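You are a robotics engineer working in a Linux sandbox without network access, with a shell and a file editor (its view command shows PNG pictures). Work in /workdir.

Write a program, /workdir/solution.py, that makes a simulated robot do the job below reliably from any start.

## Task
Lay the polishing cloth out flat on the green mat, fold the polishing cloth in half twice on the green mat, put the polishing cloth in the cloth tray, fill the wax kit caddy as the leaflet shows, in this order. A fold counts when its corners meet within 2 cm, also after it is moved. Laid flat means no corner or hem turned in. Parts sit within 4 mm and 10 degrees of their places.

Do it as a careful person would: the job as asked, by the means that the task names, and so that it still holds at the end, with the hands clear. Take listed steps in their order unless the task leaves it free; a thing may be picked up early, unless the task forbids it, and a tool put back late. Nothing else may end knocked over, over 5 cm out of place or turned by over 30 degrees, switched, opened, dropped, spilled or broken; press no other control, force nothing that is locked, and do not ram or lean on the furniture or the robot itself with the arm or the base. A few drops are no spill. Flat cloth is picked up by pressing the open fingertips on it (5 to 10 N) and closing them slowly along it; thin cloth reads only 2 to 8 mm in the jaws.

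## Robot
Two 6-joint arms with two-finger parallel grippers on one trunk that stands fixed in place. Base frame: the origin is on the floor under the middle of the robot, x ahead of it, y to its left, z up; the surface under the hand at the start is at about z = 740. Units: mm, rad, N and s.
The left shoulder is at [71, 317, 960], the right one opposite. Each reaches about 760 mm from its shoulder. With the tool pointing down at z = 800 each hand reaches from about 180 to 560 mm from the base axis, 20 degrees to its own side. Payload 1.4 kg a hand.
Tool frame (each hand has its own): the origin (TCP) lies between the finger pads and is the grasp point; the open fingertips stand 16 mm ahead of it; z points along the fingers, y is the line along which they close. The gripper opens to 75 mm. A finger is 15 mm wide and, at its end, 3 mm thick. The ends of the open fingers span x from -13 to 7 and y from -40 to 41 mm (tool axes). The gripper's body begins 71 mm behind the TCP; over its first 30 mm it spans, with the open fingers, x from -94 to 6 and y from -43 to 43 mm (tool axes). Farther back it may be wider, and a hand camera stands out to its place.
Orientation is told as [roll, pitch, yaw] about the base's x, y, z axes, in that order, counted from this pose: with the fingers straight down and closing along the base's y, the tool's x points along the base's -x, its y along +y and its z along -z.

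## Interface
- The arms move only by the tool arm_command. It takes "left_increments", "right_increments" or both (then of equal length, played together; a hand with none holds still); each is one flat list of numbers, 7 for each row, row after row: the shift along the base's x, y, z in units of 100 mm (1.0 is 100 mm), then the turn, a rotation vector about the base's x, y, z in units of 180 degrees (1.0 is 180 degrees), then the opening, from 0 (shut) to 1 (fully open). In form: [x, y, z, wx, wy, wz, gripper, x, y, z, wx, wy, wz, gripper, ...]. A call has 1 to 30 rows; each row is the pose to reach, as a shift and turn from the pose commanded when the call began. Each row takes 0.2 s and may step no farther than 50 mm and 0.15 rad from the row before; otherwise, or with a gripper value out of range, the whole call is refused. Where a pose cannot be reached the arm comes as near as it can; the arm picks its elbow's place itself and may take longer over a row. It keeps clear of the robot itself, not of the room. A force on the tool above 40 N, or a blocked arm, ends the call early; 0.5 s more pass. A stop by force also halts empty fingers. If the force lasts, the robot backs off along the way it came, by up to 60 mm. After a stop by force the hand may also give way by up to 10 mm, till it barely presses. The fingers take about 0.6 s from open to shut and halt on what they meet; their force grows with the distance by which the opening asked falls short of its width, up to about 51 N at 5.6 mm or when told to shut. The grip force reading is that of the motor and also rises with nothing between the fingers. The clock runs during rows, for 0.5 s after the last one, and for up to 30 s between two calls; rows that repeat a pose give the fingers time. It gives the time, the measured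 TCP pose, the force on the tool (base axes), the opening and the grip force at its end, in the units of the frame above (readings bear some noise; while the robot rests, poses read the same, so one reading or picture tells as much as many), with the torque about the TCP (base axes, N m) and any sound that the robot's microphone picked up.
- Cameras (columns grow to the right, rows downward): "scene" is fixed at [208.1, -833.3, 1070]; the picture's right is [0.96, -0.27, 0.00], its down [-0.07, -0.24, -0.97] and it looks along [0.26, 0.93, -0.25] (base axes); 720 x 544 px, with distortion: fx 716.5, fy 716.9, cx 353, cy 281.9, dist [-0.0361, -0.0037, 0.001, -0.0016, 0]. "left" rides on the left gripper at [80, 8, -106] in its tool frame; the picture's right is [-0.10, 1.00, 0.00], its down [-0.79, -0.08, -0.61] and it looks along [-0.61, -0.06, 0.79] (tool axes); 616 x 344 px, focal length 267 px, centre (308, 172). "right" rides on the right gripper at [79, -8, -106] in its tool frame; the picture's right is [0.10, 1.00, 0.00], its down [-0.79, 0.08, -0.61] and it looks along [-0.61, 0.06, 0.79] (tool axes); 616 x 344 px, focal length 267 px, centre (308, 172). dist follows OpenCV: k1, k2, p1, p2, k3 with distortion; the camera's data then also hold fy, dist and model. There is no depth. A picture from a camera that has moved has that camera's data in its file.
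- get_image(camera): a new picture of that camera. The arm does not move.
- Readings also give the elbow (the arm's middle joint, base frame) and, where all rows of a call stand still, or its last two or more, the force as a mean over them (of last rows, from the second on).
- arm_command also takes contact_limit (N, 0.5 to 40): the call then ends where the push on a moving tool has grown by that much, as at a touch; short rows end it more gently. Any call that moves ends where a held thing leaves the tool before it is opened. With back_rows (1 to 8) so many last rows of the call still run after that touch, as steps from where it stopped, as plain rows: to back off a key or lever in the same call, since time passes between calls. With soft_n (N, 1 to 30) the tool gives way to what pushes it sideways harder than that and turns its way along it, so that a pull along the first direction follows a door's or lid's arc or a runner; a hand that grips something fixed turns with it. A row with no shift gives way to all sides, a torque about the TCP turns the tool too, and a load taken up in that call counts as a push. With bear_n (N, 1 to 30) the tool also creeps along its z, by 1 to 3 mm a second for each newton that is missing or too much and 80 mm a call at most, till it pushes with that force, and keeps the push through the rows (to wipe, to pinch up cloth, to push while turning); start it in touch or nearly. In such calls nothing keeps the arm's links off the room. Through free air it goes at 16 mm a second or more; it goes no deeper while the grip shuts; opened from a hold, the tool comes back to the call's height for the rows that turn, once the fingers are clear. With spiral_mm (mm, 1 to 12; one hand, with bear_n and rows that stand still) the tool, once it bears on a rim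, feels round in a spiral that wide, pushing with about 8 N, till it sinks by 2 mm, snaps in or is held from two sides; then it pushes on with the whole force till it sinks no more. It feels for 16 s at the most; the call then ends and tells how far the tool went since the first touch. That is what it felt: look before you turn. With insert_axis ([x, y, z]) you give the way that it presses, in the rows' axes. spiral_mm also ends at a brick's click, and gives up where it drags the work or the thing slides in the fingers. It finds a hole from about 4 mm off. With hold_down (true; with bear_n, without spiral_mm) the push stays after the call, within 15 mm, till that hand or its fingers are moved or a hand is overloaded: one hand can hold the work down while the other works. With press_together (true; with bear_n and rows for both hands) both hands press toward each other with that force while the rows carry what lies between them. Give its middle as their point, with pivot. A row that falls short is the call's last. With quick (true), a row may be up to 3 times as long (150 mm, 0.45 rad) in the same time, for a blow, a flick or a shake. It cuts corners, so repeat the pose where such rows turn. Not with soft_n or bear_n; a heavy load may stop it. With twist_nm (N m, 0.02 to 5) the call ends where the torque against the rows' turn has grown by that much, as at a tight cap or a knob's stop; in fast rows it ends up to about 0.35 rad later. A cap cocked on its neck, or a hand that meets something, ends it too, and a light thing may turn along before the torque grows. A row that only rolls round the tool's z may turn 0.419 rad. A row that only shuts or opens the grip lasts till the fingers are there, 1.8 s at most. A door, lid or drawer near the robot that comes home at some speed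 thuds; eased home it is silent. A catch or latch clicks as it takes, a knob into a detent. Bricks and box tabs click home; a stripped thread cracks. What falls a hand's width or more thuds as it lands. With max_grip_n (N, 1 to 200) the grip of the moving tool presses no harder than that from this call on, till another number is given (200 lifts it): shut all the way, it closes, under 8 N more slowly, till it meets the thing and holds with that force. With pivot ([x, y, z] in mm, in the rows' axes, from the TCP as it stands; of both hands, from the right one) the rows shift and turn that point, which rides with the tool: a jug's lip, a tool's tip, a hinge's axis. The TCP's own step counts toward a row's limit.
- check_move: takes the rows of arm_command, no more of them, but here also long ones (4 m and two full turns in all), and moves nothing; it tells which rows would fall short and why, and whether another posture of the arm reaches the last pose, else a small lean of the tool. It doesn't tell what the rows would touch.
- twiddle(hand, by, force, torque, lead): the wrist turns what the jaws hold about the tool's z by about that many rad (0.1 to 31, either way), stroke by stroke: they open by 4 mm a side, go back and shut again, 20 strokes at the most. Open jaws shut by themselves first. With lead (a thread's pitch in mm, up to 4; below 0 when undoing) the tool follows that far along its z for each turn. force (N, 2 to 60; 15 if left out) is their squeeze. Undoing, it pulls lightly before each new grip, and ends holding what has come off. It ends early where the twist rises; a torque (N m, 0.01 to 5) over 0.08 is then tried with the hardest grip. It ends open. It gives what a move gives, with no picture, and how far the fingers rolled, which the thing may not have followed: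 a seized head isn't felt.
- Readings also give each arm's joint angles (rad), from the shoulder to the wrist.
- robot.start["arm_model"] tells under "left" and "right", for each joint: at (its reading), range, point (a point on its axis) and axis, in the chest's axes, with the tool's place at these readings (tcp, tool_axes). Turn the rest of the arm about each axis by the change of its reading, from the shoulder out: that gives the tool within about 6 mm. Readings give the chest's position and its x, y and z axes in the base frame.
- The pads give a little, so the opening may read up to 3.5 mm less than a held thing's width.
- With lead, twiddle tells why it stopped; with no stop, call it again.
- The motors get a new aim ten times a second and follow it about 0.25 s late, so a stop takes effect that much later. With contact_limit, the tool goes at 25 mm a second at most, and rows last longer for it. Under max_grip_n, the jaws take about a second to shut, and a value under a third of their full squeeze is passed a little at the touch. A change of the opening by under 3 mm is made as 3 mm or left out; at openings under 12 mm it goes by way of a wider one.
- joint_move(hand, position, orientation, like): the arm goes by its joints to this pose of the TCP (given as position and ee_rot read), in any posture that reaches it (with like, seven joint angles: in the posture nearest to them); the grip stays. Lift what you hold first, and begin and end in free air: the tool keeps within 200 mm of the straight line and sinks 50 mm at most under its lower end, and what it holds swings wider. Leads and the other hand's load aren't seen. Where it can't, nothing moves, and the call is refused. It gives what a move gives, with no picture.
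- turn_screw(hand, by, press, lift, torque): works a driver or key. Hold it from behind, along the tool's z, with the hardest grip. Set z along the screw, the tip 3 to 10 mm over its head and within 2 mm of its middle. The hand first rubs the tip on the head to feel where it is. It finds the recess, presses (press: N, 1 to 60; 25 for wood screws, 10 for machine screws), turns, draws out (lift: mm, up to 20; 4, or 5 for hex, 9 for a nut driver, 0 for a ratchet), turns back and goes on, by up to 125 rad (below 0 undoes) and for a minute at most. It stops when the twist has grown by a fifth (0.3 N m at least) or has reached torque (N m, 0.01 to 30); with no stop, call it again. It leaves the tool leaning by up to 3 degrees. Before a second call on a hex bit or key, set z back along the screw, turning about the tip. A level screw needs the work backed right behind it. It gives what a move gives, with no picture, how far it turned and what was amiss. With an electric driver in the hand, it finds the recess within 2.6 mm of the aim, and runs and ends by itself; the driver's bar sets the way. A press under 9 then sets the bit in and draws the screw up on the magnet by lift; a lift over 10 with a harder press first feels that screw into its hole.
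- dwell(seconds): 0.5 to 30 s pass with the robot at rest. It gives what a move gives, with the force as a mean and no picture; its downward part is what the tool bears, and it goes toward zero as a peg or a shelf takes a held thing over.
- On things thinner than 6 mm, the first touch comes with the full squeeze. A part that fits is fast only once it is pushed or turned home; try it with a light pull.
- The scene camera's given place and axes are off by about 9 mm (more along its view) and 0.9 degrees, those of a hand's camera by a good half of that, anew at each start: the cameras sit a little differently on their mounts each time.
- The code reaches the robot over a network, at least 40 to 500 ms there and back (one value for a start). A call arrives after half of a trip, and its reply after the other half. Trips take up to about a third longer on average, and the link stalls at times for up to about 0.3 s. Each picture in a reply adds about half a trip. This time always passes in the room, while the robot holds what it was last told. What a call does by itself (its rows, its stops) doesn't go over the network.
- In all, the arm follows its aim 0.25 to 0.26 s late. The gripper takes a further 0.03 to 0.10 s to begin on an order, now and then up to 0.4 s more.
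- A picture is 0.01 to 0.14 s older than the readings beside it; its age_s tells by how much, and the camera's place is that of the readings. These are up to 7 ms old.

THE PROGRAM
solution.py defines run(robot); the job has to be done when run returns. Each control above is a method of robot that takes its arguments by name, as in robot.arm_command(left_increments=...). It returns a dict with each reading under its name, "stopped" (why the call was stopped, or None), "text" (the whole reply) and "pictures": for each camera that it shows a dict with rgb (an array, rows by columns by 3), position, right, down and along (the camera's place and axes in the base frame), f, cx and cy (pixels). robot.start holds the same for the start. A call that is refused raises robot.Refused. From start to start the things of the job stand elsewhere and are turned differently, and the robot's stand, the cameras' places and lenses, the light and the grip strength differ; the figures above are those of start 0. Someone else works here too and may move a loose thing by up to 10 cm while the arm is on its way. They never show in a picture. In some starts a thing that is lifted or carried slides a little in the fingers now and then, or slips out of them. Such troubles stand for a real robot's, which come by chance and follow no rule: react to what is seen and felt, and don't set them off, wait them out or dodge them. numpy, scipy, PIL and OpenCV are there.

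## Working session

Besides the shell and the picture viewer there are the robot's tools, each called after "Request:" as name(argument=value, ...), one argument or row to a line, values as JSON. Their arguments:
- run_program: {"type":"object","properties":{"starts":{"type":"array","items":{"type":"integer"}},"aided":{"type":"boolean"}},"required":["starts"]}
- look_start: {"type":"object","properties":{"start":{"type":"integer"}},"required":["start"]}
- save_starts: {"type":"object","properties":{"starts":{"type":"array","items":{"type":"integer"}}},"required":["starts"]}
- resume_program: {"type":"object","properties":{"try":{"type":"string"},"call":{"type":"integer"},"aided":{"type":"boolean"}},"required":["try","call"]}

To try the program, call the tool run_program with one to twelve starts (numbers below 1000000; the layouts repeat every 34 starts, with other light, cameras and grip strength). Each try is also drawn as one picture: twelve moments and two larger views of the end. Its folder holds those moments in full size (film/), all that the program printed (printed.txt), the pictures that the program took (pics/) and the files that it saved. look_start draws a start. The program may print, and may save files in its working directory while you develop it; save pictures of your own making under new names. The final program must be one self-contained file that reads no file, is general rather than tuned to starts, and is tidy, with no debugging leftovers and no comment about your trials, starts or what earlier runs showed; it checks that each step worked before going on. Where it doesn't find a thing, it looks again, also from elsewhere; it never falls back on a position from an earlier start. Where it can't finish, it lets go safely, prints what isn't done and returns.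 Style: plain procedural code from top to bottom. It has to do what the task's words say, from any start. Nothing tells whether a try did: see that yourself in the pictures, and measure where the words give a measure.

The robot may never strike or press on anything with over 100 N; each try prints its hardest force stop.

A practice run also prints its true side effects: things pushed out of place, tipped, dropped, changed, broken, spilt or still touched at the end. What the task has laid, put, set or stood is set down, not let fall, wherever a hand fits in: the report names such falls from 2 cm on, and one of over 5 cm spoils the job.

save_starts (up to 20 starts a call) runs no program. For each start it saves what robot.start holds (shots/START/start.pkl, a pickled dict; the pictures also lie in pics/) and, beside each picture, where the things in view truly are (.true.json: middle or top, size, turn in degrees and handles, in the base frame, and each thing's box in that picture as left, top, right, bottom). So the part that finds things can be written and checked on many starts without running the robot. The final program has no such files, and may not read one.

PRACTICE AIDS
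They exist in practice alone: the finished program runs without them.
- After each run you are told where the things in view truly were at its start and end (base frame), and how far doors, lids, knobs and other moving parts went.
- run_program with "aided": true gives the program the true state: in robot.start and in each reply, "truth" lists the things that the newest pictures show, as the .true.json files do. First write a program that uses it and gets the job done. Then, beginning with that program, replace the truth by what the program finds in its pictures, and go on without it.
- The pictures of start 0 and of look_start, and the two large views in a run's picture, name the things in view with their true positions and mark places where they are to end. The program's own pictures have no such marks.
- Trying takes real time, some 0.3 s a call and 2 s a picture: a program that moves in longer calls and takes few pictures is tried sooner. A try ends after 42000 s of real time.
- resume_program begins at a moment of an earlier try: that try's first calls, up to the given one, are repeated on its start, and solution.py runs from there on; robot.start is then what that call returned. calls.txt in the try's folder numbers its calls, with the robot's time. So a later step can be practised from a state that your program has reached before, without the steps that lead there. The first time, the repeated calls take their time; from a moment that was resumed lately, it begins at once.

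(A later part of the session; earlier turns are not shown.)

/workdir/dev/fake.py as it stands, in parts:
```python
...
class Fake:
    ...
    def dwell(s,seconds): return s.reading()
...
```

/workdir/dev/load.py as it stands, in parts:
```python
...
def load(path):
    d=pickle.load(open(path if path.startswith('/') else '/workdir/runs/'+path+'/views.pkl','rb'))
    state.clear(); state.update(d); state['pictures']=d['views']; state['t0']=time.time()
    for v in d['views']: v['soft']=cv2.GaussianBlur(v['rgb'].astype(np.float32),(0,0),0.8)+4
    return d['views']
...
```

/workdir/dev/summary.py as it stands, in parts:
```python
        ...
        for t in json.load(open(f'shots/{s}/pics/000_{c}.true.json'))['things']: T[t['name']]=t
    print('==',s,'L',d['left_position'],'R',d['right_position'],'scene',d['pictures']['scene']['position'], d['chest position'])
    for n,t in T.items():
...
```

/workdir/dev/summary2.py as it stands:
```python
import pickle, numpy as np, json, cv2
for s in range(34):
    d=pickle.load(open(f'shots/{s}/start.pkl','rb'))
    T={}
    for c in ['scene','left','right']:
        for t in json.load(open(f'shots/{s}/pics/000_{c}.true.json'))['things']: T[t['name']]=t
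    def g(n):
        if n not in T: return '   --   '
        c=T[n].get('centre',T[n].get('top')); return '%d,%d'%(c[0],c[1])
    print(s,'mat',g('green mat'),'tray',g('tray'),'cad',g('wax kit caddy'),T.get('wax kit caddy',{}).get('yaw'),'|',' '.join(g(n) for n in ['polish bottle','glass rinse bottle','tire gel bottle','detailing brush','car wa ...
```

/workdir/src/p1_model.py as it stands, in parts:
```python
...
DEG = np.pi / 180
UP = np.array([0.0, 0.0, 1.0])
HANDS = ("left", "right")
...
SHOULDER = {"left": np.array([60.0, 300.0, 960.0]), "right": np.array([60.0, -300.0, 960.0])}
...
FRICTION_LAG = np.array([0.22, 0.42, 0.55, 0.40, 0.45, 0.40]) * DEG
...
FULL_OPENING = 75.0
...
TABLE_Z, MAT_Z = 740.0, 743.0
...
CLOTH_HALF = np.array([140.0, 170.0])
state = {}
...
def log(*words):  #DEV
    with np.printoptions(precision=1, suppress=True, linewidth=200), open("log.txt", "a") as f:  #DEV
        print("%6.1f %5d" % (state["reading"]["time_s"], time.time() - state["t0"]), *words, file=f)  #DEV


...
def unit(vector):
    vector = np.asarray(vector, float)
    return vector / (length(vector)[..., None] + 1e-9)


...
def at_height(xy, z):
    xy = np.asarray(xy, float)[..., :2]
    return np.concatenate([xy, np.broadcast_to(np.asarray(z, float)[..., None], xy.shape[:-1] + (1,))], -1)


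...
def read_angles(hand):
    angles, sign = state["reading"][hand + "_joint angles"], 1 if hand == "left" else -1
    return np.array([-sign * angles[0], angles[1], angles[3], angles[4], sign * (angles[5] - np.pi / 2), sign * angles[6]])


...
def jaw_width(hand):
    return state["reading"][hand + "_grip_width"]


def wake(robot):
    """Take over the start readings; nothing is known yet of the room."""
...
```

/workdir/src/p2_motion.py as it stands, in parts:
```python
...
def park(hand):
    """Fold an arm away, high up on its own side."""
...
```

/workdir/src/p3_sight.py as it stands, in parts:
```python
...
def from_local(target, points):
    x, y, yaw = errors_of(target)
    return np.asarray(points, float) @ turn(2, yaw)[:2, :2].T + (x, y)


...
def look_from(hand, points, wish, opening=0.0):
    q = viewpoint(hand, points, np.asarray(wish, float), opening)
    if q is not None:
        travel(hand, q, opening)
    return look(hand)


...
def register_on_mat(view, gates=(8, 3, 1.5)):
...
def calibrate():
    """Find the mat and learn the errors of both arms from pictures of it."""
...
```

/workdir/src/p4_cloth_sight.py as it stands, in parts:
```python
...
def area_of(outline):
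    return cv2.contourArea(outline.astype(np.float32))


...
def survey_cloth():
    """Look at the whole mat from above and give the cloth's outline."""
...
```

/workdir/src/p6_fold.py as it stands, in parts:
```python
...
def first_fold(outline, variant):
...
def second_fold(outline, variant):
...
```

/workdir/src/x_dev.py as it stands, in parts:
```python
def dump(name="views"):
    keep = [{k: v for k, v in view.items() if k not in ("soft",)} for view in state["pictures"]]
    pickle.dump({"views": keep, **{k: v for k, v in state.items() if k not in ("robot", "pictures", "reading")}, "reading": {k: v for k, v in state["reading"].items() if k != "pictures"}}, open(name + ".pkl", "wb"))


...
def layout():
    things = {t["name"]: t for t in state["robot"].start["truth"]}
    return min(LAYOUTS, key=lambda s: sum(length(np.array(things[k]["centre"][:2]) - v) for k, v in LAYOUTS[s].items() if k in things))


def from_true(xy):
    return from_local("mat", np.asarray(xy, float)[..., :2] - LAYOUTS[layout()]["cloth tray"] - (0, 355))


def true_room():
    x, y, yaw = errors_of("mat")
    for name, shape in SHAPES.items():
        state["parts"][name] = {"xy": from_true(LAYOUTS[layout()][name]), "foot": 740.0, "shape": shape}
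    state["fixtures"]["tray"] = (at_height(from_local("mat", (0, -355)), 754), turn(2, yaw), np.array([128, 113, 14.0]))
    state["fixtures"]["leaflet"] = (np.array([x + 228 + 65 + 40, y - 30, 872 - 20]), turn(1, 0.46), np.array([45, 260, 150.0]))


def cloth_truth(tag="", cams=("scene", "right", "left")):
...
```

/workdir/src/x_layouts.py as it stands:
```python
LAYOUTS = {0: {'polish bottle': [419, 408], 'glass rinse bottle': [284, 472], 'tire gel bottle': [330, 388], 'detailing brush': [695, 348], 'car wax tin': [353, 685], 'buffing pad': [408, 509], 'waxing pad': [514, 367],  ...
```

```bash
cd /workdir; cat src/p5_cloth.py src/p6_fold.py src/x_dev.py dev/e7.py dev/mk.sh dev/load.py
```

```text
# ---------------------------------------------------------------- handling the cloth

def beside(outline, point, ways):
    """How far a fingertip has to stand from a point on the cloth, along each way, to be off the cloth."""
    mask = cv2.fillPoly(np.zeros((200, 200), np.uint8), [np.round(outline - point + 100).astype(np.int32)], 1)
    spots = 100 + np.arange(80)[:, None, None] * ways[:, None, None] + np.array([-5, 0, 5])[:, None] * across(ways)[:, None, None]
    blocked = maximum_filter1d(sample(mask, spots).max(-1), 13, origin=-6)
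    return np.where(blocked.all(1), 80, np.argmin(blocked, 1))


def plan_pinch(hand, outline, point, closing, leeway=90, other=None, later=None, bite=None):
    """The best way to pinch the cloth at a point near its border, the jaws closing about along a bearing; or None.

    Flat cloth buckles only if a finger meets its hem from the mat. So either both fingers stand beside
    the cloth, or one pins it while the other sweeps the hem up against it.
    later tells where the hand is to go with the cloth and by how much it is to turn it.
    """
    bite = state.get("bite", 30.0) if bite is None else bite
    change, flip, tilt = combinations(np.arange(-leeway, leeway + 1, 7.5) * DEG, [0, np.pi], np.arange(-40, 43, 4) * DEG)
    way, yaw = heading(closing + change + flip), closing + change + flip - np.pi / 2
    ahead, behind = beside(outline, point, way), beside(outline, point, -way)
    sweep = np.where(ahead + behind < FULL_OPENING - 18, 0, np.where(ahead < behind, 1, -1))
    hem = np.minimum(np.minimum(ahead, behind), 45)
    opening = np.where(sweep == 0, np.minimum(ahead + behind + 28, FULL_OPENING), bite + 13)
    shut = np.where(sweep == 0, (ahead - behind) / 2, sweep * (hem - bite))
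    axes = tool_turn(yaw, tilt, -sweep * 4 * DEG)
    touch = apply(axes, np.c_[5.5 * np.clip(tilt * 20, -1, 1), 0 * tilt, 0 * tilt + TIP_AHEAD])
    starts, ends = (at_height(point + along[:, None] * way, MAT_Z + 3) - touch for along in (shut + sweep * opening / 2, shut))
    q = np.array([motor_angles(hand, place + rise * UP, axes) for place, rise in ((starts, 0), (starts, 50), (starts, -13), (ends, -13), (ends, 40))])
    cost = 0.7 * np.abs(tilt) + np.abs(change) + 0.15 * np.abs(q[0, :, 5]) + np.maximum(hem - 30, 0) / 15
    if later is not None:
        cost += 0.5 * np.maximum(np.abs(wrapped(yaw + later[1] - bearing(later[0] - SHOULDER[hand]))) - 1.75, 0)
    usable = np.nonzero(slack(q).min(0) > 0.01)[0]
    if not len(usable):
        return None
    gap = clearance(hand, q[:2, usable], 60.0, ("arm",) if other is None else (), other).min(0)
    cost = np.where(gap < 8, np.inf, cost[usable] + np.maximum(25 - gap, 0) / 25)
    if not np.isfinite(cost.min()):
        return None
    best = usable[np.argmin(cost)]
    hems = [ahead[best], -behind[best]] if sweep[best] == 0 else [sweep[best] * hem[best]]
    return {"cost": cost.min(), "start": starts[best], "end": ends[best], "axes": axes[best], "opening": float(opening[best]), "sweep": sweep[best],
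            "yaw": yaw[best], "q": q[0, best], "gathered": point + np.array([shut[best], *hems])[:, None] * way[best]}


def pinch(plans):
    """Press the open fingertips down and close them along the cloth. Tells whether every hand holds cloth."""
    for hand in sorted(plans, key=lambda name: name != near_hand()):
        plan = state["holding"][hand] = plans[hand]
        travel(hand, motor_angles(hand, plan["start"] + 50 * UP, plan["axes"]), plan["opening"])
    play({hand: line_rows(hand, state["goal"][hand], plan["start"] + 10 * UP, plan["axes"], 16) for hand, plan in plans.items()})
    settle(plans, 2.0, 1)
    play({hand: line_rows(hand, state["goal"][hand], plan["start"] - 11 * UP, plan["axes"], 8) for hand, plan in plans.items()})
    for hand in plans:  #DEV
        look(hand)["tag"] = "pinch"  #DEV
    for _ in range(3):
        count = int(max(jaw_width(hand) for hand in plans) / 5) + 1
        if play({hand: motor_angles(hand, *straight(goal_pose(hand), (plan["end"] - 10 * UP, plan["axes"]), count)) for hand, plan in plans.items()},
                {hand: np.linspace(jaw_width(hand), 0, count + 1)[1:] for hand in plans}, rest=1):
            break
    for hand in plans:  #DEV
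        look(hand)["tag"] = "shut"  #DEV
    carry({hand: [plan["end"] + 25 * UP] for hand, plan in plans.items()}, 14, {hand: leaning(hand, plan["end"], plan["axes"]) for hand, plan in plans.items()})
    for hand in plans:  #DEV
        look(hand)["tag"] = "lifted"  #DEV
    log("PINCHED", [jaw_width(hand) for hand in plans], [(int(plan["sweep"]), int(plan["opening"]), int(leaning(hand, plan["end"], plan["axes"])[0] / DEG)) for hand, plan in plans.items()])  #DEV
    return holds()


def holds():
    return all(jaw_width(hand) > 0.6 for hand in state["holding"])


def let_go(opening=36.0):
    """Open the hands that hold the cloth, each with its pinning finger in place, and draw them up."""
    poses = {hand: goal_pose(hand) for hand in state["holding"]}
    ends = {hand: at_height(position + state["holding"][hand]["sweep"] * axes[:, 1] * (opening / 2 - 4), position[2]) for hand, (position, axes) in poses.items()}
    leanings = {hand: leaning(hand, *pose) for hand, pose in poses.items()}
    paths = {hand: carry_rows(hand, np.linspace(pose[0], ends[hand] + 3 * UP, 4)[1:], leanings[hand]) for hand, pose in poses.items()}
    play({hand: rows for hand, rows in paths.items() if rows is not None}, {hand: opening * np.array([0.4, 0.7, 1]) for hand in poses})
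    for hand in poses:  #DEV
        look(hand)["tag"] = "opened"  #DEV
    carry({hand: [ends[hand] + 80 * UP] for hand in poses}, 22, leanings)
    state["holding"].clear()


def on_mat(x, y, height):
    """The place of a TCP whose fingertips are at this height over the mat."""
    return at_height(from_local("mat", (x, y)), MAT_Z + TIP_AHEAD + height)


def draw_out(outline, tip, inset, bite):
    """Lift the cloth by one tip and drag it across the mat, so that a true corner trails behind."""
    middle = errors_of("mat")[:2]
    x = np.clip(380 - middle[0], -60, 20)
    for hand in sorted(HANDS, key=lambda name: (name == "left") == (middle[1] < 75)):
        slant = 50 if hand == "left" else -50
        start, end = on_mat(x - slant, max(-370, -260 - middle[1]) if hand == "left" else -370, 430), on_mat(x + slant, 190, 12)
        turning = np.pi / 2 - bearing(tip["out"])
        plan = plan_pinch(hand, outline, tip["xy"] - inset * tip["out"], bearing(tip["out"]) + np.pi / 2, later=(end, turning), bite=bite)
        if plan:
            break
    else:
        raise GiveUp("the cloth lies out of reach")
    park(OTHER[hand])
    held = pinch({hand: plan})
    if held:
        carry({hand: [at_height(goal_pose(hand)[0], MAT_Z + 250), start + 25 * UP, start, at_height(start * 0.35 + end * 0.65, MAT_Z + 175), end]},
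              30, {hand: facing(hand, end, plan["yaw"] + turning)})
        held = holds()
    let_go()
    return held


def plan_pair(outline, first, second, width, diagonal=False, slant=0.0):
    """Pinches for both hands at two corners that are width apart when the cloth is taut; or None."""
    best = None
    for tips in (dict(zip(HANDS, (first, second))), dict(zip(HANDS, (second, first)))):
        line = unit(tips["left"]["xy"] - tips["right"]["xy"])
        turning = wrapped(np.pi / 2 + errors_of("mat")[2] - bearing(line))
        plans = {}
        for hand, sign in zip(HANDS, (1, -1)):
            tip = tips[hand]
            inset = 21 + 5 * state["misses"] + 8 * (tip["angle"] < 60 * DEG)
            plan = plan_pinch(hand, outline, tip["xy"] - inset * tip["out"], bearing(tip["out"] if diagonal else line) + np.pi / 2 + sign * slant,
                              other=plans["left"]["q"] if plans else None, later=(on_mat(0, sign * 150, 0), turning))
            if plan is None:
                break
            lost = ((tip["xy"] - plan["gathered"]) @ line * sign).max()
            plan["place"] = np.array([(tip["xy"] - plan["gathered"][0]) @ across(line), sign * (width / 2 - lost + state["stretch"] / 2)])
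            plan["final yaw"] = plan["yaw"] + turning
            plans[hand] = plan
        else:
            cost = plans["left"]["cost"] + plans["right"]["cost"] + 3 * (line[1] < 0)
            if best is None or cost < best["cost"]:
                best = {"cost": cost, "plans": plans, "width": width, "way": np.sign((outline.mean(0) - first["xy"]) @ across(line))}
    return best


def lift_and_lay(pair, depth, start_x, end_x):
    """Lift the cloth taut between both hands till it hangs free, then lay it down along x, the held line last."""
    plans = pair["plans"]
    start_x, end_x = max(start_x, 185 - errors_of("mat")[0]), max(end_x, 195 - errors_of("mat")[0])
    hang = depth - max(abs(plan["place"][0]) for plan in plans.values())

    def points(share, height):
        return {hand: on_mat(*(plan["place"] + (end_x, -6)) * (share, 1) + ((1 - share) * start_x, 0), height) for hand, plan in plans.items()}

    held = pinch(plans)
    if held:
        tops = points(0, hang + 45)
        carry({hand: [at_height(goal_pose(hand)[0] * 0.7 + tops[hand] * 0.3, MAT_Z + 0.7 * hang), tops[hand]] for hand in HANDS}, 32)
        cloth_truth("hanging")  #DEV
        stops = [points(*stop) for stop in ((0.05, hang + 15), (0.3, 0.8 * hang), (0.62, 0.45 * hang), (0.88, 35), (1, state["release"]))]
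        carry({hand: [stop[hand] for stop in stops] for hand in HANDS}, 24, {hand: facing(hand, stops[-1][hand], plans[hand]["final yaw"]) for hand in HANDS})
        cloth_truth("held")  #DEV
        for hand in plans:  #DEV
            look(hand)["tag"] = "held"  #DEV
        held = holds()
    let_go()
    return held


def lies_flat(outline):
    corners = fit_rectangle(outline)
    sides = length(corners[1:3] - corners[:2])
    missing = length(outline - corners[:, None]).min(1)
    log("rectangle", to_local("mat", corners).round().tolist(), "sides", sides, "missing", missing, "area %.3f" % (area_of(outline) / (4 * CLOTH_HALF.prod())))  #DEV
    return np.all(np.abs(sides - 2 * CLOTH_HALF[::-1]) < 20) and missing.max() < 25 and area_of(outline) > 0.93 * 4 * CLOTH_HALF.prod()


def flaw(tip):
    """How unlike a true corner of the cloth a tip looks."""
    return max(0, tip["angle"] - 95 * DEG) / (12 * DEG) + max(0, 85 * DEG - tip["angle"]) / (40 * DEG) + min(tip["crooked"], 5) / 4


def edge_doubt(first, second, width):
    """How unlike the ends of a hem of this length two tips look."""
    line = second["xy"] - first["xy"]
    doubt = max(0, length(line) - width - 10) / 8 + max(0, width - length(line) - 5) / 20
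    for tip, way in ((first, line), (second, -line)):
        astray = abs(abs(wrapped(bearing(way) - bearing(-tip["out"]))) - tip["angle"] / 2)
        doubt += flaw(tip) + max(0, astray - 8 * DEG) / (14 * DEG if tip["angle"] > 75 * DEG else 30 * DEG)
    return doubt


def spread_cloth():
    """Work the cloth open until it lies flat on the mat. Gives its outline.

    Dragged by any point, the cloth trails a corner; dragged by that, the opposite one. Laid by these two it
    shows the other corners, so that it can be taken by the ends of one hem.
    """
    last, width, state["misses"] = None, None, 0
    for _ in range(state["rounds"]):
        outline = survey_cloth()
        cloth_truth("survey", ("left", "right", "scene"))  #DEV
        if lies_flat(outline):
            return outline
        tips = tips_of(outline)
        share = area_of(outline) / (4 * CLOTH_HALF.prod())
        log("tips", [(*to_local("mat", tip["xy"]).round().astype(int).tolist(), int(tip["angle"] / DEG), round(float(tip["crooked"]), 1)) for tip in tips])  #DEV
        limit = 6.0 if last == "diagonal" or share > 0.62 else 2.0
        edges = []
        for a, b in itertools.combinations(tips, 2):
            lengthwise = last == "edge" and abs(np.sin(bearing(a["xy"] - b["xy"]) - errors_of("mat")[2])) > 0.9
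            edges.append(min([(edge_doubt(a, b, hem), a, b, hem) for hem in ([width] if lengthwise else 2 * CLOTH_HALF)], key=lambda edge: edge[0]))
        edges = sorted([edge for edge in edges if edge[0] < limit], key=lambda edge: edge[0])[:5]
        options = [(doubt, plan_pair(outline, a, b, hem)) for doubt, a, b, hem in edges]
        options = [(doubt + 1.2 * pair["cost"] + 2.0 * (pair["width"] < 2 * CLOTH_HALF[1]), pair) for doubt, pair in options if pair]
        ends = max(itertools.combinations(tips, 2), key=lambda ends: length(ends[0]["xy"] - ends[1]["xy"]))
        span = length(ends[0]["xy"] - ends[1]["xy"])
        diagonal = last in ("corner", "diagonal") and span > 385 and plan_pair(outline, *ends, min(span + 35, 2 * length(CLOTH_HALF)), True)
        if options:
            step, pair = "edge", min(options, key=lambda option: option[0])[1]
            width = pair["width"]
            half = CLOTH_HALF.sum() - width / 2
            shift = np.clip(410 - errors_of("mat")[0], half - 171, 171 - half)
            log("ACT edge", pair["width"], pair["way"], [to_local("mat", plan["gathered"][0]) for plan in pair["plans"].values()], [plan["place"] for plan in pair["plans"].values()], [round(float(option[0]), 1) for option in options])  #DEV
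            done = lift_and_lay(pair, 2 * half, pair["way"] * -(half + 65) + shift, pair["way"] * half + shift)
        elif diagonal:
            log("ACT diagonal", span, [plan["place"] for plan in diagonal["plans"].values()])  #DEV
            step, done = "diagonal", lift_and_lay(diagonal, 216, 190 + np.clip(410 - errors_of("mat")[0], -40, 0), -130)
        else:
            if last in ("any", "corner"):
                held = max(tips, key=lambda tip: to_local("mat", tip["xy"])[1])
                tip = max(tips, key=lambda tip: length(tip["xy"] - held["xy"]) - 10 * flaw(tip))
            else:
                tip = max(tips, key=lambda tip: length(tip["xy"] - outline.mean(0)) - 40 * flaw(tip))
            step = "corner" if last in ("any", "corner") or (last and flaw(tip) < 0.5) else "any"
            log("ACT", step, to_local("mat", tip["xy"]))  #DEV
            done = draw_out(outline, tip, (21 if step == "corner" else 26) + 5 * state["misses"], 32 if step == "corner" else 48)
        last, state["misses"] = (step, 0) if done else (last, (state["misses"] + 1) % 3)
    raise GiveUp("the cloth would not lie flat")


# ---------------------------------------------------------------- folding and stowing the cloth

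def corner_tips(outline):
    """The corners of the rectangle round the outline, as tips."""
    corners = fit_rectangle(outline)
    outs = unit(unit(corners - np.roll(corners, 1, 0)) + unit(corners - np.roll(corners, -1, 0)))
    return [{"xy": xy, "out": out, "angle": np.pi / 2, "crooked": 0.0} for xy, out in zip(corners, outs)]


def spot_corners(guesses, within):
    """Where the hands that hold the cloth see its free corners, given where they are thought to be."""
    views = [look(hand) for hand in state["holding"]]
    for view in views:
        register_on_mat(view)
        view["tag"] = "apex"  #DEV
    outline = cloth_outline(views)
    tips = [tip["xy"] for tip in tips_of(outline) if tip["angle"] < 120 * DEG] if outline is not None else []
    found = [min([(length(xy - guess), tuple(xy)) for xy in tips] + [(within, tuple(guess))])[1] for guess in guesses]
    log("SPOTTED", to_local("mat", np.array(guesses)).round().tolist(), to_local("mat", np.array(found)).round().tolist())  #DEV
    return np.array(found)


def first_fold(outline, variant):
    tips = corner_tips(outline)
    near, far = sorted((tips[:2], tips[2:]), key=lambda ends: ends[0]["xy"][0] + ends[1]["xy"][0])
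    state["stretch"] = 0
    pair = plan_pair(outline, *near, 2 * CLOTH_HALF[1], slant={"hem": 0, "hang": 0, "across": np.pi / 4, "side": np.pi / 2}[variant])
    plans = pair["plans"]
    targets = np.array(sorted([tip["xy"] for tip in far], key=lambda xy: -xy[1]))
    if not pinch(plans):
        let_go()
        return False

    def over(targets, back, height, way):
        line = unit(targets[0] - targets[1])
        return {hand: at_height(targets.mean(0) + plan["place"][1] * line + way * (back + abs(plan["place"][0])) * across(line), MAT_Z + TIP_AHEAD + height)
                for hand, plan in plans.items()}

    def through(*stops):
        carry({hand: [stop[hand] for stop in stops] for hand in HANDS}, 20, {hand: facing(hand, stops[-1][hand], plans[hand]["final yaw"]) for hand in HANDS})

    if variant == "hang":
        x = max(-170, 200 - errors_of("mat")[0])
        targets, way = from_local("mat", [[x + 35, 165], [x + 35, -175]]), -1
        through(over(targets, -20, 150, way), over(targets, -60, 290, way))
        through(over(targets, -50, 265, way), over(targets, 40, 195, way), over(targets, 150, 105, way))
        targets = spot_corners(targets, 70)
    else:
        way = 1
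        through(over(targets, 190, 55, way), over(targets, 110, 100, way))
        targets = spot_corners(targets, 25)
    cloth_truth("apex")  #DEV
    through(over(targets, 60, 70, way), over(targets, 0, state["release"] + 6, way))
    cloth_truth("held")  #DEV
    for hand in plans:  #DEV
        look(hand)["tag"] = "held"  #DEV
    let_go()
    return True


def second_fold(outline, variant):
    corners = fit_rectangle(outline)
    ends = sorted((corners[1:3], corners[[3, 0]]), key=lambda end: -end[:, 1].sum())
    hand = near_hand()
    moving, staying = ends if hand == "left" else ends[::-1]
    way = unit(staying.mean(0) - moving.mean(0))
    plan = plan_pinch(hand, outline, moving.mean(0) - -15 * way, bearing(way), leeway=0)
    park(OTHER[hand])
    if not pinch({hand: plan}):
        let_go()
        return False
    inward = (plan["gathered"][0] - moving.mean(0)) @ way

    def through(*stops):
        points = [at_height(staying.mean(0) - (back + inward) * way, MAT_Z + TIP_AHEAD + height) for back, height in stops]
        carry({hand: points}, 20, {hand: facing(hand, points[-1], plan["yaw"])})

    if variant == "hang":
        staying, way = moving + 80 * way, -way
        through((-60, 200), (-70, 350))
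        through((-60, 325), (50, 240), (185, 130))
        staying = spot_corners(staying, 70)
    else:
        through((240, 65), (140, 125))
        staying = spot_corners(staying, 25)
    cloth_truth("apex")  #DEV
    through((70, 85), (0, state["release"] + 14))
    cloth_truth("held")  #DEV
    look(hand)["tag"] = "held"  #DEV
    let_go()
    return True


def dump(name="views"):
    keep = [{k: v for k, v in view.items() if k not in ("soft",)} for view in state["pictures"]]
    pickle.dump({"views": keep, **{k: v for k, v in state.items() if k not in ("robot", "pictures", "reading")}, "reading": {k: v for k, v in state["reading"].items() if k != "pictures"}}, open(name + ".pkl", "wb"))


def truth(name, cam="scene"):
    r = state["robot"].get_image(camera=cam)
    for t in r.get("truth", []):
        if t["name"] == name:
            return t


SHAPES = {"polish bottle": [(21, 115)], "glass rinse bottle": [(19, 110)], "tire gel bottle": [(17, 100)], "detailing brush": [(13, 129), (35, 30)],
          "car wax tin": [(28, 46)], "buffing pad": [(23, 55)], "waxing pad": [(23, 55)]}


def layout():
    things = {t["name"]: t for t in state["robot"].start["truth"]}
    return min(LAYOUTS, key=lambda s: sum(length(np.array(things[k]["centre"][:2]) - v) for k, v in LAYOUTS[s].items() if k in things))


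def from_true(xy):
    return from_local("mat", np.asarray(xy, float)[..., :2] - LAYOUTS[layout()]["cloth tray"] - (0, 355))


def true_room():
    x, y, yaw = errors_of("mat")
    for name, shape in SHAPES.items():
        state["parts"][name] = {"xy": from_true(LAYOUTS[layout()][name]), "foot": 740.0, "shape": shape}
    state["fixtures"]["tray"] = (at_height(from_local("mat", (0, -355)), 754), turn(2, yaw), np.array([128, 113, 14.0]))
    state["fixtures"]["leaflet"] = (np.array([x + 228 + 65 + 40, y - 30, 872 - 20]), turn(1, 0.46), np.array([45, 260, 150.0]))


def cloth_truth(tag="", cams=("scene", "right", "left")):
    t = None
    for cam in cams:
        t = t or truth("polishing cloth", cam)
    if t is None:
        return None
    c = np.array(t["own_corners"])
    log("TRUTH", tag, np.c_[c[:, :2] - LAYOUTS[layout()]["cloth tray"] - (0, 355), c[:, 2] - 743].astype(int).tolist(), "open", t["lies_open"], "top", t["top_z"] - 743, "sides", length(c - np.roll(c, -1, 0)).round(), "diag", length(c[:2] - c[2:]).round())
    state.setdefault("truths", []).append((len(state["pictures"]), tag, t))
    return t


def run(robot):
    wake(robot)
    try:
        calibrate()
        true_room()
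        state["floor"] = 870
        k = [0, 1, 2, 3, 4, 5, 6, 7, 9, 12, 22, 27].index(layout())
        state.update(rounds=7, stretch=(4, 16)[k % 2], release=(6, 14, 24)[k % 3], bite=(30., 24.)[k // 2 % 2])
        log("layout", layout(), "PARAMS", state["stretch"], state["release"], state["bite"])
        try:
            outline = spread_cloth()
            log("FLAT")
        except GiveUp as e:
            log("GIVEUP", e)
            outline = survey_cloth()
            lies_flat(outline)
            cloth_truth("survey", ("left", "right", "scene"))
        corners = fit_rectangle(outline)
        if area_of(outline) > 0.85 * 4 * CLOTH_HALF.prod() and abs(unit(corners[1] - corners[0])[1]) > 0.8:
            variant = ("hem", "hang", "side", "hang", "across")[k % 5]
            log("ACT fold", variant)
            first_fold(outline, variant)
            outline = survey_cloth()
            cloth_truth("survey", ("left", "right", "scene"))
            if area_of(outline) < 0.62 * 4 * CLOTH_HALF.prod():
                log("ACT fold2", ("hem", "hang")[k // 2 % 2])
                second_fold(outline, ("hem", "hang")[k // 2 % 2])
                outline = survey_cloth()
                cloth_truth("survey", ("left", "right", "scene"))
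    except (GiveUp, TypeError) as e:
        log("GIVEUP", e)
    finally:
        dump()
#!/bin/bash
cd /workdir; python3 dev/build.py solution.py src/p[1-8]*.py src/x_layouts.py src/x_dev.py "$@"; python3 -m py_compile solution.py
import sys,os,pickle,glob,time; sys.path.insert(0,'/workdir'); os.chdir('/tmp')
import solution as S
from solution import *
np.set_printoptions(precision=1,suppress=True,linewidth=200)
def load(path):
    d=pickle.load(open(path if path.startswith('/') else '/workdir/runs/'+path+'/views.pkl','rb'))
    state.clear(); state.update(d); state['pictures']=d['views']; state['t0']=time.time()
    for v in d['views']: v['soft']=cv2.GaussianBlur(v['rgb'].astype(np.float32),(0,0),0.8)+4
    return d['views']
def show(ims,cols,name='m',scale=1):
    ims=[np.ascontiguousarray(i if i.ndim==3 else np.dstack([i]*3)).astype(np.uint8) for i in ims]
    H=max(i.shape[0] for i in ims); W=max(i.shape[1] for i in ims)
    ims=[np.pad(i,((0,H-i.shape[0]),(0,W-i.shape[1]),(0,0))) for i in ims]
    ims+=[ims[0]*0]*(-len(ims)%cols)
    im=np.vstack([np.hstack(ims[k:k+cols]) for k in range(0,len(ims),cols)])
    if scale!=1: im=cv2.resize(im,None,fx=scale,fy=scale,interpolation=cv2.INTER_AREA if scale<1 else cv2.INTER_CUBIC)
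    cv2.imwrite(f'/workdir/view/{name}.png',im[:,:,::-1])
def label(im,text):
    im=np.ascontiguousarray(im.astype(np.uint8)); cv2.putText(im,str(text),(3,14),0,0.5,(0,0,0),3); cv2.putText(im,str(text),(3,14),0,0.5,(255,255,0),1); return im
def ortho(vs,cell=1.0,half=(230,280),z=MAT_Z+2):
    vs=vs if isinstance(vs,list) else [vs]
    m=errors_of('mat')
    x,y=np.meshgrid(np.arange(half[0],-half[0],-cell),np.arange(half[1],-half[1],-cell),indexing='ij')
    P=at_height(np.stack([x+m[0],y+m[1]],-1),z)
    im=np.zeros(x.shape+(3,),np.uint8)
    for v in vs[::-1]:
        ok=sees(v,P); im[ok]=sample(v['rgb'],np.clip(project(v,P),-9,9999))[ok]
    def pix(xy): 
        xy=np.asarray(xy)[...,:2]; return np.stack([(half[1]-(xy[...,1]-m[1]))/cell,(half[0]-(xy[...,0]-m[0]))/cell],-1).round().astype(np.int32)
    return im,pix
def tp(p): return tuple(int(a) for a in p)
def mat_offset(run):
    import json,re
    s=int(run.split('start')[1].split('/')[0])%34
    T={0:(440,100),1:(490,-200),2:(340,150),3:(440,150),4:(390,-100),5:(390,100),6:(340,0),7:(440,150),8:(490,-100),9:(440,0),10:(440,50),11:(390,100),12:(440,-150),13:(390,150),14:(490,-100),15:(340,100),16:(340,100),17:(440,0),18:(390,0),19:(440,100),20:(490,-100),21:(490,-100),22:(440,250),23:(390,0),24:(440,150),25:(440,150),26:(440,-50),27:(490,0),28:(440,-150),29:(490,-100),30:(490,-100),31:(390,0),32:(390,-100),33:(390,-100)}
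    c=np.array(T[s],float)
    return lambda xy: from_local('mat',np.asarray(xy,float)[...,:2]-c)
```

```bash
cd /workdir; sed -n 183,200p runs/009_start3/calls.txt; grep -n "36[0-9]\.[0-9] \|37[0-9]\.[0-9] " runs/009_start3/log.txt | cut -c1-220 | head -30; ls runs/009_start3 | head -20; ls runs | tail -15
```

```text
183 352.6 s arm_command
184 357.3 s arm_command
185 360.1 s arm_command
186 360.5 s get_image
187 363.8 s arm_command
188 364.2 s get_image
189 368.5 s arm_command
190 369.0 s get_image
191 369.7 s get_image
192 376.1 s arm_command
193 380.6 s arm_command
194 382.2 s arm_command
195 383.3 s arm_command
196 384.9 s arm_command
197 385.2 s get_image
198 385.8 s get_image
199 388.8 s arm_command
200 389.2 s get_image
21:  29.6    66   right 5 rows to [ 363.9  -65.9 1018.7] off [ 9.   4.1 -2.7] F [-9.5, -2.5, -5.4] w 75.0  
37:  49.5   110   left 15 rows to [371.5 180.1 966.7] off [ 0.5 -0.9  1.4] F [-6.3, 1.5, -1.8] w 75.0  
62:  87.5   334   left 7 rows to [379.7 134.4 993.8] off [ 0.2 -0.2 -4.2] F [-1.3, 0.8, -3.5] w 74.7  
68:  97.3   356   left 13 rows to [ 372.7  211.3 1002.6] off [-0.5  0.3 -0.5] F [-2.1, -0.4, 1.2] w 74.7  
75: 105.1   374   left 26 rows to [369.3 -38.7 812. ] off [ 2.7 -0.2  2.8] F [1.5, -0.3, 0.7] w 45.0  
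76: 106.6   378   left 3 rows to [369.3 -38.7 772. ] off [1.9 0.8 2.4] F [3.1, -2.1, 1.9] w 45.0  
78: 109.3   386   left 3 rows to [369.3 -38.7 751. ] off [ 0.9  0.3 12.6] F [-0.8, 1.0, 6.2] w 45.0  
96: 140.1   582   left 4 rows to [363.1 155.2 965.4] off [ 1.  -0.   0.7] F [-7.5, 3.0, -2.6] w 74.7  
138: 191.3   849   left 14 rows to [371.3 180.1 966.7] off [ 1.1 -1.3  1.1] F [0.8, 0.0, 0.3] w 75.0  
230: 310.8  1415   left 14 rows to [371.3 180.  966.6] off [ 0.3 -1.5  1.1] F [-5.0, 1.3, -2.9] w 75.0  
237: 314.5  1428 rectangle [[-119.0, 205.0], [-191.0, -157.0], [107.0, -216.0], [179.0, 145.0]] sides [368.7 303.9] missing [40.6  6.  24.4  4.3] area 0.978
272: 360.1  1650   left 7 rows to [ 381.6  146.9 1050.2] off [ 1.   0.8 -1.5] F [-7.9, 0.5, -4.6] w 75.0  
273: 360.1  1652   picture 77 left
274: 360.1  1652     mat points 260 of 264 rms 0.14 surprise 0.7 shift [0.3 0.3 0.2] turn [0. 0. 0.]
275: 363.8  1659   left 10 rows to [359.3 163.  961.7] off [ 1.5  0.5 -0.2] F [-3.8, 0.6, -1.8] w 75.0  
276: 363.8  1661   picture 78 left
277: 363.8  1661     mat points 263 of 265 rms 0.12 surprise 0.8 shift [0.2 0.3 0.3] turn [ 0.1 -0.   0. ]
278: 368.5  1670   left 16 rows to [ 403.4   49.5 1030.3] off [ 0.8  0.1 -4.3] F [-4.5, 4.1, -4.9] w 75.0  
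279: 368.5  1672   picture 79 left
280: 368.5  1672     mat points 200 of 202 rms 0.11 surprise 1.0 shift [-0.1  0.5  0.1] turn [ 0.1 -0.  -0. ]
281: 368.5  1675 TRUTH survey [[148, 183, 1], [140, -165, 18], [-144, -174, 1], [-137, 164, 1]] open 0.99 top 18.0 sides [349. 285. 338. 286.] diag [461. 430.]
282: 368.5  1675 rectangle [[-148.0, 185.0], [-147.0, -176.0], [155.0, -175.0], [154.0, 185.0]] sides [360.4 302.6] missing [15.3  3.4  7.6  5.5] area 1.109
283: 368.5  1675 tips [(146, -174, 100, 2.7), (150, 183, 98, 2.5), (-134, 179, 119, 3.5), (-144, -174, 94, 2.1)]
284: 368.5  1677 ACT edge 280.0 -1.0 [array([-129.7, -150. ]), array([ 131.2, -155. ])] [array([ 24.3, 133.6]), array([  18.6, -133.1])] [4.7, 4.9, 5.5]
285: 376.1  1690   left 15 rows to [291.6 -23.2 812. ] off [ 2.2 -0.2  1.9] F [1.2, -0.8, 1.6] w 36.9  
322: 423.1  1951   left 15 rows to [363.2 154.7 965.3] off [ 0.6 -0.9  1.3] F [-5.5, 2.5, -1.8] w 75.0  
calls.txt
film
film.png
log.txt
pics
printed.txt
solution.py
views.pkl
008_start6
008_start7
008_start9
009_start0
009_start1
009_start12
009_start2
009_start22
009_start27
009_start3
009_start4
009_start5
009_start6
009_start7
009_start9
```

```bash
cd /workdir; python3 dev/summary2.py | cut -c1-260 | head -40; python3 - <<'E'
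import json,glob
print(glob.glob('/workdir/shots/3/*'),glob.glob('/workdir/shots/3/pics/*'))
for f in glob.glob('/workdir/shots/3/pics/*scene*.true.json'):
    for t in (lambda d: d if isinstance(d,list) else d.get('things',d))(json.load(open(f))): print(t)
E
```

```text
0 mat 440,100 tray 440,-255 cad 607,544 47.0 | 419,408 284,472 330,388 695,348 353,685 408,509 514,367 | leaf    --    cam [208, -833, 1070] [] (544, 720) 0.24
1 mat 490,-200 tray 490,-555 cad 592,177 -96.0 | 457,300 369,351 722,157 722,75 411,77 435,218 362,187 | leaf    --    cam [37, -1058, 1075] [] (544, 720) 0.25
2 mat 340,150 tray 340,-205 cad 515,562 -155.0 | 380,406 315,476 331,599 576,393 240,410 251,607 205,516 | leaf 665,89 cam [105, 1102, 1109] [] (544, 720) 0.27
3 mat 440,150 tray 440,-205 cad 543,599 85.0 | 718,475 418,590 524,403 611,412 282,429 313,587 310,513 | leaf    --    cam [73, 1102, 1134] [] (544, 720) 0.25
4 mat 390,-100 tray 390,-455 cad 534,318 103.0 | 380,207 318,456 479,145 617,118 289,181 256,255 261,346 | leaf    --    cam [33, 1260, 1240] [] (544, 720) 0.24
5 mat 390,100 tray 390,-255 cad 490,491 -90.0 | 371,427 369,361 314,484 652,375 276,388 371,590 286,560 | leaf    --    cam [-345, -1296, 1554] [] (544, 720) 0.26
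6 mat 340,0 tray 340,-355 cad 447,417 81.0 | 314,347 210,431 319,425 576,262 225,275 320,574 177,361 | leaf    --    cam [196, 1068, 1108] [] (544, 720) 0.24
7 mat 440,150 tray 440,-205 cad 528,525 -98.0 | 676,562 393,539 262,670 689,409 319,425 323,620 313,508 | leaf    --    cam [149, -738, 1092] [] (544, 720) 0.24
8 mat 490,-100 tray 490,-455 cad 583,339 77.0 | 435,174 376,352 454,421 727,34 344,203 345,420 626,159 | leaf    --    cam [265, -974, 1262] [] (544, 720) 0.28
9 mat 440,0 tray 440,-355 cad 600,385 9.0 | 639,75 409,434 395,374 589,256 407,282 359,531 321,321 | leaf    --    cam [113, 944, 1188] [] (544, 720) 0.28
10 mat    --    tray 440,-305 cad 633,466 -18.0 | 436,462 303,419 434,331 603,314 279,341 344,617 333,511 | leaf    --    cam [171, 1076, 1162] [] (544, 720) 0.28
11 mat 390,100 tray 390,-255 cad 564,542 125.0 | 287,448 485,368 326,585 624,311 255,365 357,509 397,376 | leaf    --    cam [30, -1128, 1141] [] (544, 720) 0.28
12 mat 440,-150 tray 440,-505 cad 542,205 -92.0 | 393,131 499,372 432,261 665,164 284,114 426,362 308,233 | leaf    --    cam [-120, -931, 1100] [] (544, 720) 0.27
13 mat 390,150 tray 390,-205 cad 519,603 67.0 | 352,419 362,596 325,708 671,353 242,445 257,635 423,413 | leaf    --    cam [125, 1142, 1186] [] (544, 720) 0.26
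14 mat 490,-100 tray 490,-455 cad 585,318 -170.0 | 450,162 400,289 515,483 722,134 355,222 322,316 520,165 | leaf    --    cam [310, -965, 1312] [] (544, 720) 0.27
15 mat 340,100 tray 340,-255 cad 489,512 -5.0 | 315,333 269,555 286,476 602,331 201,406 201,564 222,677 | leaf    --    cam [-51, 1419, 1334] [] (544, 720) 0.27
16 mat 340,100 tray 340,-255 cad 436,449 -92.0 | 556,533 363,606 204,396 570,297 306,372 300,536 222,547 | leaf    --    cam [-11, 1360, 1293] [] (544, 720) 0.26
17 mat 440,0 tray 440,-355 cad 545,350 -94.0 | 381,245 327,415 396,434 713,261 305,335 418,365 450,518 | leaf    --    cam [219, 1004, 1111] [] (544, 720) 0.21
18 mat 390,0 tray 390,-355 cad 542,401 -18.0 | 350,289 373,419 328,507 608,237 513,236 263,435 263,330 | leaf    --    cam [12, 1275, 1193] [] (544, 720) 0.27
19 mat 440,100 tray 440,-255 cad 583,592 -121.0 | 401,608 309,662 588,362 658,344 349,372 414,499 444,392 | leaf    --    cam [50, 1129, 1172] [] (544, 720) 0.29
20 mat 490,-100 tray 490,-455 cad 591,258 -88.0 | 477,195 406,331 463,261 748,161 345,177 473,391 364,258 | leaf    --    cam [267, 1254, 1238] [] (544, 720) 0.25
21 mat 490,-100 tray 490,-455 cad 580,255 -90.0 | 753,283 391,451 412,383 734,187 338,153 352,237 471,263 | leaf    --    cam [4, -922, 1155] [] (544, 720) 0.26
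22 mat 440,250 tray 440,-105 cad 523,600 -84.0 | 328,576 366,686 395,537 674,400 450,796 294,656 328,779 | leaf    --    cam [-172, 1084, 1142] [] (544, 720) 0.25
23 mat 390,0 tray 390,-355 cad 460,353 -80.0 | 319,265 683,318 236,426 598,276 252,348 284,543 451,571 | leaf    --    cam [122, -890, 1073] [] (544, 720) 0.27
24 mat    --    tray 440,-205 cad 540,629 -91.0 | 476,398 420,697 375,626 654,460 355,394 304,626 349,484 | leaf    --    cam [46, 1113, 1198] [] (544, 720) 0.25
25 mat 440,150 tray 440,-205 cad 543,510 -88.0 | 394,403 740,473 405,498 716,401 317,430 380,651 318,548 | leaf    --    cam [-812, 1911, 1535] [] (544, 720) 0.32
26 mat    --    tray 440,-405 cad 644,324 171.0 | 457,211 318,467 686,51 665,170 433,311 396,393 296,292 | leaf    --    cam [283, -989, 1223] [] (544, 720) 0.25
27 mat 490,0 tray 490,-355 cad 665,468 -125.0 | 344,302 428,270 618,254 754,264 506,277 373,409 411,548 | leaf    --    cam [233, 1002, 1237] [] (544, 720) 0.25
28 mat 440,-150 tray 440,-505 cad 541,253 -87.0 | 396,166 327,278 486,89 741,52 318,189 406,325 418,408 | leaf    --    cam [-61, -966, 1087] [] (544, 720) 0.26
29 mat 490,-100 tray 490,-455 cad 646,349 66.0 | 439,196 480,382 587,149 719,105 362,192 382,375 347,298 | leaf    --    cam [4, -1288, 1208] [] (544, 720) 0.27
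30 mat 490,-100 tray 490,-455 cad 557,251 -84.0 | 423,172 511,422 419,283 686,237 341,158 348,407 352,298 | leaf    --    cam [72, -1259, 1382] [] (544, 720) 0.27
31 mat 390,0 tray 390,-355 cad 478,347 -85.0 | 269,364 620,374 375,530 606,290 285,272 266,480 358,349 | leaf    --    cam [-12, 853, 1301] [] (544, 720) 0.29
32 mat 390,-100 tray 390,-455 cad 589,288 -167.0 | 413,309 342,318 403,422 628,145 531,142 279,392 289,205 | leaf    --    cam [152, 828, 1266] [] (544, 720) 0.23
33 mat 390,-100 tray 390,-455 cad 500,266 -88.0 | 380,204 394,268 264,360 618,206 298,187 356,357 277,283 | leaf    --    cam [114, 909, 1143] [] (544, 720) 0.26
['/workdir/shots/3/start.pkl', '/workdir/shots/3/pics'] ['/workdir/shots/3/pics/000_scene.png', '/workdir/shots/3/pics/000_left.json', '/workdir/shots/3/pics/000_left.png', '/workdir/shots/3/pics/000_scene.json', '/workdir/shots/3/pics/000_scene.true.json', '/workdir/shots/3/pics/000_right.true.json', '/workdir/shots/3/pics/000_right.png', '/workdir/shots/3/pics/000_left.true.json', '/workdir/shots/3/pics/000_right.json']
{'name': 'polishing cloth', 'centre': [461.0, 136.0, 765.0], 'corners': [[335.0, 87.0, 749.0], [413.0, 47.0, 756.0], [556.0, 137.0, 751.0], [502.0, 214.0, 756.0]], 'top_z': 823.0, 'own_corners': [[501.0, 185.0, 744.0], [548.0, 113.0, 752.0], [355.0, 112.0, 744.0], [479.0, 203.0, 761.0]], 'lies_open': 0.25, 'box': [327, 257, 485, 316]}
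{'name': 'green mat', 'top': [440.0, 150.0, 743.0], 'size': [420.0, 360.0], 'yaw': -90.0}
{'name': 'tray', 'top': [440.0, -205.0, 744.0], 'size': [220.0, 250.0], 'yaw': -90.0}
{'name': 'wax kit caddy', 'centre': [543.0, 599.0, 755.0], 'size': [230.0, 132.0, 30.0], 'yaw': 85.0, 'tilt': 0, 'foot_top_z': [740.0, 770.0], 'box': [13, 349, 243, 503]}
{'name': 'polish bottle', 'centre': [718.0, 475.0, 797.0], 'size': [42.0, 42.0, 115.0], 'yaw': -14.0, 'tilt': 0, 'foot_top_z': [740.0, 855.0], 'box': [87, 265, 127, 358]}
{'name': 'glass rinse bottle', 'centre': [418.0, 590.0, 795.0], 'size': [38.0, 38.0, 110.0], 'yaw': -120.0, 'tilt': 0, 'foot_top_z': [740.0, 850.0], 'box': [236, 345, 278, 461]}
{'name': 'tire gel bottle', 'centre': [524.0, 403.0, 790.0], 'size': [34.0, 34.0, 100.0], 'yaw': 97.0, 'tilt': 0, 'foot_top_z': [740.0, 840.0], 'box': [251, 283, 279, 365]}
{'name': 'detailing brush', 'centre': [611.0, 412.0, 806.0], 'size': [26.0, 26.0, 125.0], 'yaw': -85.0, 'tilt': 0, 'foot_top_z': [744.0, 869.0], 'box': [191, 253, 213, 332]}
{'name': 'car wax tin', 'centre': [282.0, 429.0, 763.0], 'size': [56.0, 56.0, 46.0], 'yaw': -79.0, 'tilt': 0, 'foot_top_z': [740.0, 786.0], 'box': [416, 362, 469, 421]}
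{'name': 'buffing pad', 'centre': [313.0, 587.0, 767.0], 'size': [46.0, 46.0, 55.0], 'yaw': 23.0, 'tilt': 0, 'foot_top_z': [740.0, 795.0], 'box': [330, 420, 380, 490]}
{'name': 'waxing pad', 'centre': [310.0, 513.0, 767.0], 'size': [46.0, 46.0, 55.0], 'yaw': -75.0, 'tilt': 0, 'foot_top_z': [740.0, 795.0], 'box': [366, 388, 411, 451]}
{'name': 'cloth tray', 'centre': [440.0, -205.0, 754.0], 'size': [226.0, 256.0, 28.0], 'yaw': -90.0, 'tilt': 0, 'foot_top_z': [740.0, 768.0], 'box': [388, 217, 522, 274]}
```

```bash
cd /workdir; cat > dev/mkresume.py <<'E'
# writes src/x_resume.py: the calibration of a recorded try, for resume experiments
import sys,pickle,numpy as np,base64,zlib
d=pickle.load(open('/workdir/runs/%s/views.pkl'%sys.argv[1],'rb')); n=int(sys.argv[2])
v=d['views'][n-1]
keep={k:d[k] for k in ('estimate','doubt','mount','lens','parts','fixtures')}
keep['doubt']=keep['doubt']
keep['aim0']={v['hand']:v['q']+0.004*np.arctanh(np.clip(v['sense'],-1+1e-15,1-1e-15))}
keep['layout']=int(sys.argv[1].split('start')[1])%34
open('/workdir/src/x_resume.py','w').write('RESUME = %r\n'%base64.b64encode(zlib.compress(pickle.dumps(keep))).decode()+'''

def resume(robot):
    import base64, zlib
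    kept = pickle.loads(zlib.decompress(base64.b64decode(RESUME)))
    state.clear()
    state.update(robot=robot, aim={}, goal={}, sense={}, grip={}, holding={}, pictures=[], t0=time.time(), floor=870, misses=0, **kept)
    state["reading"] = robot.dwell(seconds=0.5)
    for hand in HANDS:
        q = read_angles(hand)
        park_q = np.array([(1 if hand == "left" else -1) * 0.75, -0.15, 1.65, 1.35, 0.0, 0.0])
        aim = kept["aim0"].get(hand, park_q + FRICTION_LAG * np.sign(park_q - q))
        state["aim"][hand], state["goal"][hand], state["sense"][hand], state["grip"][hand] = aim, q, np.zeros(6), jaw_width(hand)
        log("resume", hand, (aim - q) / DEG)
''')
E
python3 dev/mkresume.py 009_start3 79
python3 - <<'E'
import re
p='/workdir/src/x_dev.py'; s=open(p).read()
s=s.replace('''def layout():
''','''def layout():
    if "layout" in state:
        return state["layout"]
''')
open(p,'w').write(s)
p='/workdir/src/p5_cloth.py'; s=open(p).read()
s=s.replace('-sweep * 4 * DEG)','-sweep * state.get("roll", 1.5) * DEG)')
open(p,'w').write(s)
E
cat > dev/e8.py <<'E'
def collect(robot):
    wake(robot)
    calibrate()
    true_room()
    state["floor"] = 900
    park("right")
    for x, y in ((-40, 330), (170, 200), (120, 480), (-60, 520)):
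        spot = at_height(from_local("mat", (x, y)), TABLE_Z)
        view = look_from("left", spot + 170 * np.array([[1, 1, 0], [1, -1, 0], [-1, 1, 0], [-1, -1, 0]]), spot + (-130, 0, 420), FULL_OPENING)
        view["tag"] = "parts"
        register_on_mat(view)
    spot = at_height(from_local("mat", (340, 30)), 870)
    look_from("left", spot + np.array([[-90, 300, -130], [-90, -300, -130], [60, 300, 130], [60, -300, 130]]), spot + (-420, 0, 200), FULL_OPENING)["tag"] = "leaflet"
    state["floor"] = 885
    spot = at_height(from_true(LAYOUTS[layout()]["wax kit caddy"]), 770)
    out = unit(at_height(spot - SHOULDER["left"], 0))
    for back, side, up in ((60, 0, 260), (170, 90, 230), (170, -90, 230), (230, 0, 200)):
        look_from("left", spot + 95 * np.array([[1, 1, 0], [1, -1, 0], [-1, 1, 0], [-1, -1, 0]]), spot - back * out + side * np.cross(UP, out) + up * UP, FULL_OPENING)["tag"] = "caddy"
    for name, part in state["parts"].items():
        spot = at_height(part["xy"], 790)
        out = unit(at_height(spot - SHOULDER["left"], 0))
        look_from("left", spot + np.array([[40, 40, -50], [40, -40, 60], [-40, 40, 60], [-40, -40, -50]]), spot - 150 * out + 190 * UP, FULL_OPENING)["tag"] = name
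    park("left")
    spot = at_height(from_local("mat", (0, -355)), 760)
    view = look_from("right", spot + 140 * np.array([[1, 1.5, 0], [1, -1, 0], [-1, 1.5, 0], [-1, -1, 0]]), spot + (-80, 0, 350), FULL_OPENING)
    view["tag"] = "tray"
    register_on_mat(view)
    dump()


def run(robot):
    try:
        print("files:", open("/workdir/dev/mk.sh").read()[:12])
    except Exception as e:
        print("no file", repr(e))
    print("clock", time.time())
    if "left_position" in robot.start and robot.start["time_s"] < 1:
        return collect(robot)
    resume(robot)
    try:
        state.update(stretch=0, release=6, bite=40., roll=1.5)
        outline = survey_cloth()
        cloth_truth("survey", ("left", "right", "scene"))
        log("ACT fold")
        first_fold(outline, "hang")
        outline = survey_cloth()
        cloth_truth("survey", ("left", "right", "scene"))
        if area_of(outline) < 0.75 * 4 * CLOTH_HALF.prod():
            log("ACT fold2")
            second_fold(outline, "hang")
            outline = survey_cloth()
            cloth_truth("survey", ("left", "right", "scene"))
    except (GiveUp, TypeError) as e:
        log("GIVEUP", e)
    finally:
        dump()
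E
dev/mk.sh src/x_resume.py dev/e8.py; cat src/x_layouts.py | cut -c1-500; cat dev/fake.py
```

```text
LAYOUTS = {0: {'polish bottle': [419, 408], 'glass rinse bottle': [284, 472], 'tire gel bottle': [330, 388], 'detailing brush': [695, 348], 'car wax tin': [353, 685], 'buffing pad': [408, 509], 'waxing pad': [514, 367], 'wax kit caddy': [607, 544], 'cloth tray': [440, -255], 'caddy yaw': 47.0}, 1: {'polish bottle': [457, 300], 'glass rinse bottle': [369, 351], 'tire gel bottle': [722, 157], 'detailing brush': [722, 75], 'car wax tin': [411, 77], 'buffing pad': [435, 218], 'waxing pad': [362, 187


# a kinematic stand-in for the robot: checks rows and lets plans be tried without the simulator
from load import *
class Refused(Exception): pass
class Fake:
    Refused=Refused
    def __init__(s,start):
        s.start=start; s.t=0; s.pose={h:chain(h,state['aim'][h])[2:] for h in HANDS}; s.w={h:75. for h in HANDS}; s.calls=0
    def reading(s):
        r={'stopped':None,'text':'','time_s':s.t}
        for h in HANDS:
            q=solve_chain(h,*s.pose[h]); sg=1 if h=='left' else -1
            assert not np.isnan(q).any()
            q=q-FRICTION_LAG*state['sense'][h]
            r[h+'_joint angles']=[-sg*q[0],q[1],0,q[2],q[3],sg*q[4]+np.pi/2,sg*q[5]]; r[h+'_grip_width']=max(s.w[h],2.5); r[h+'_force']=[0,0,0]
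        return r
    def arm_command(s,**k):
        for h in HANDS:
            if h+'_increments' in k:
                rows=np.reshape(k[h+'_increments'],(-1,7)); assert len(rows)<=30
                p0,R0=s.pose[h]; p,R=p0,R0
                for r in rows:
                    p2=p0+r[:3]*100; R2=spun(r[3:6]*np.pi)@R0
                    if length(p2-p)>50 or length(turn_between(R,R2))>0.15: raise Refused('step')
                    p,R=p2,R2
                s.pose[h]=(p,R); s.w[h]=rows[-1,6]*75; n=len(rows)
        s.t+=0.2*n+0.8; s.calls+=1
        return s.reading()
    def dwell(s,seconds): return s.reading()
    def get_image(s,camera): return {'pictures':{},'truth':[]}
def fake_world(lay,base='006_start3'):
    V=load(base)
    start=pickle.load(open(f'/workdir/shots/{lay}/start.pkl','rb'))
    start['truth']=[{'name':k,'centre':v} for k,v in LAYOUTS[lay].items() if k!='caddy yaw']
    state['holding']={}; state['pictures']=[]
    errors_of('mat')[:]=[*(np.array(LAYOUTS[lay]['cloth tray'])+(0,355)),0]
    for h,sg in (('left',1),('right',-1)):
        state['goal'][h]=state['aim'][h]=np.array([sg*0.75,-0.15,1.65,1.35,0,0]); state['sense'][h]=np.zeros(6)
    state['robot']=Fake(start); state['reading']=state['robot'].reading(); state['parts']={}; state['fixtures']={}
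    true_room(); state['floor']=870
    def look(hand):
        v={"hand":hand,"rgb":V[0]['rgb'],"q":read_angles(hand),"sense":read_sense(hand),"opening":jaw_width(hand),"f":V[0]['f'],"centre":V[0]['centre'],'number':0}
        place_view(v); state['pictures'].append(v); return v
    S.look=look; S.register_on_mat=lambda *a:True
```

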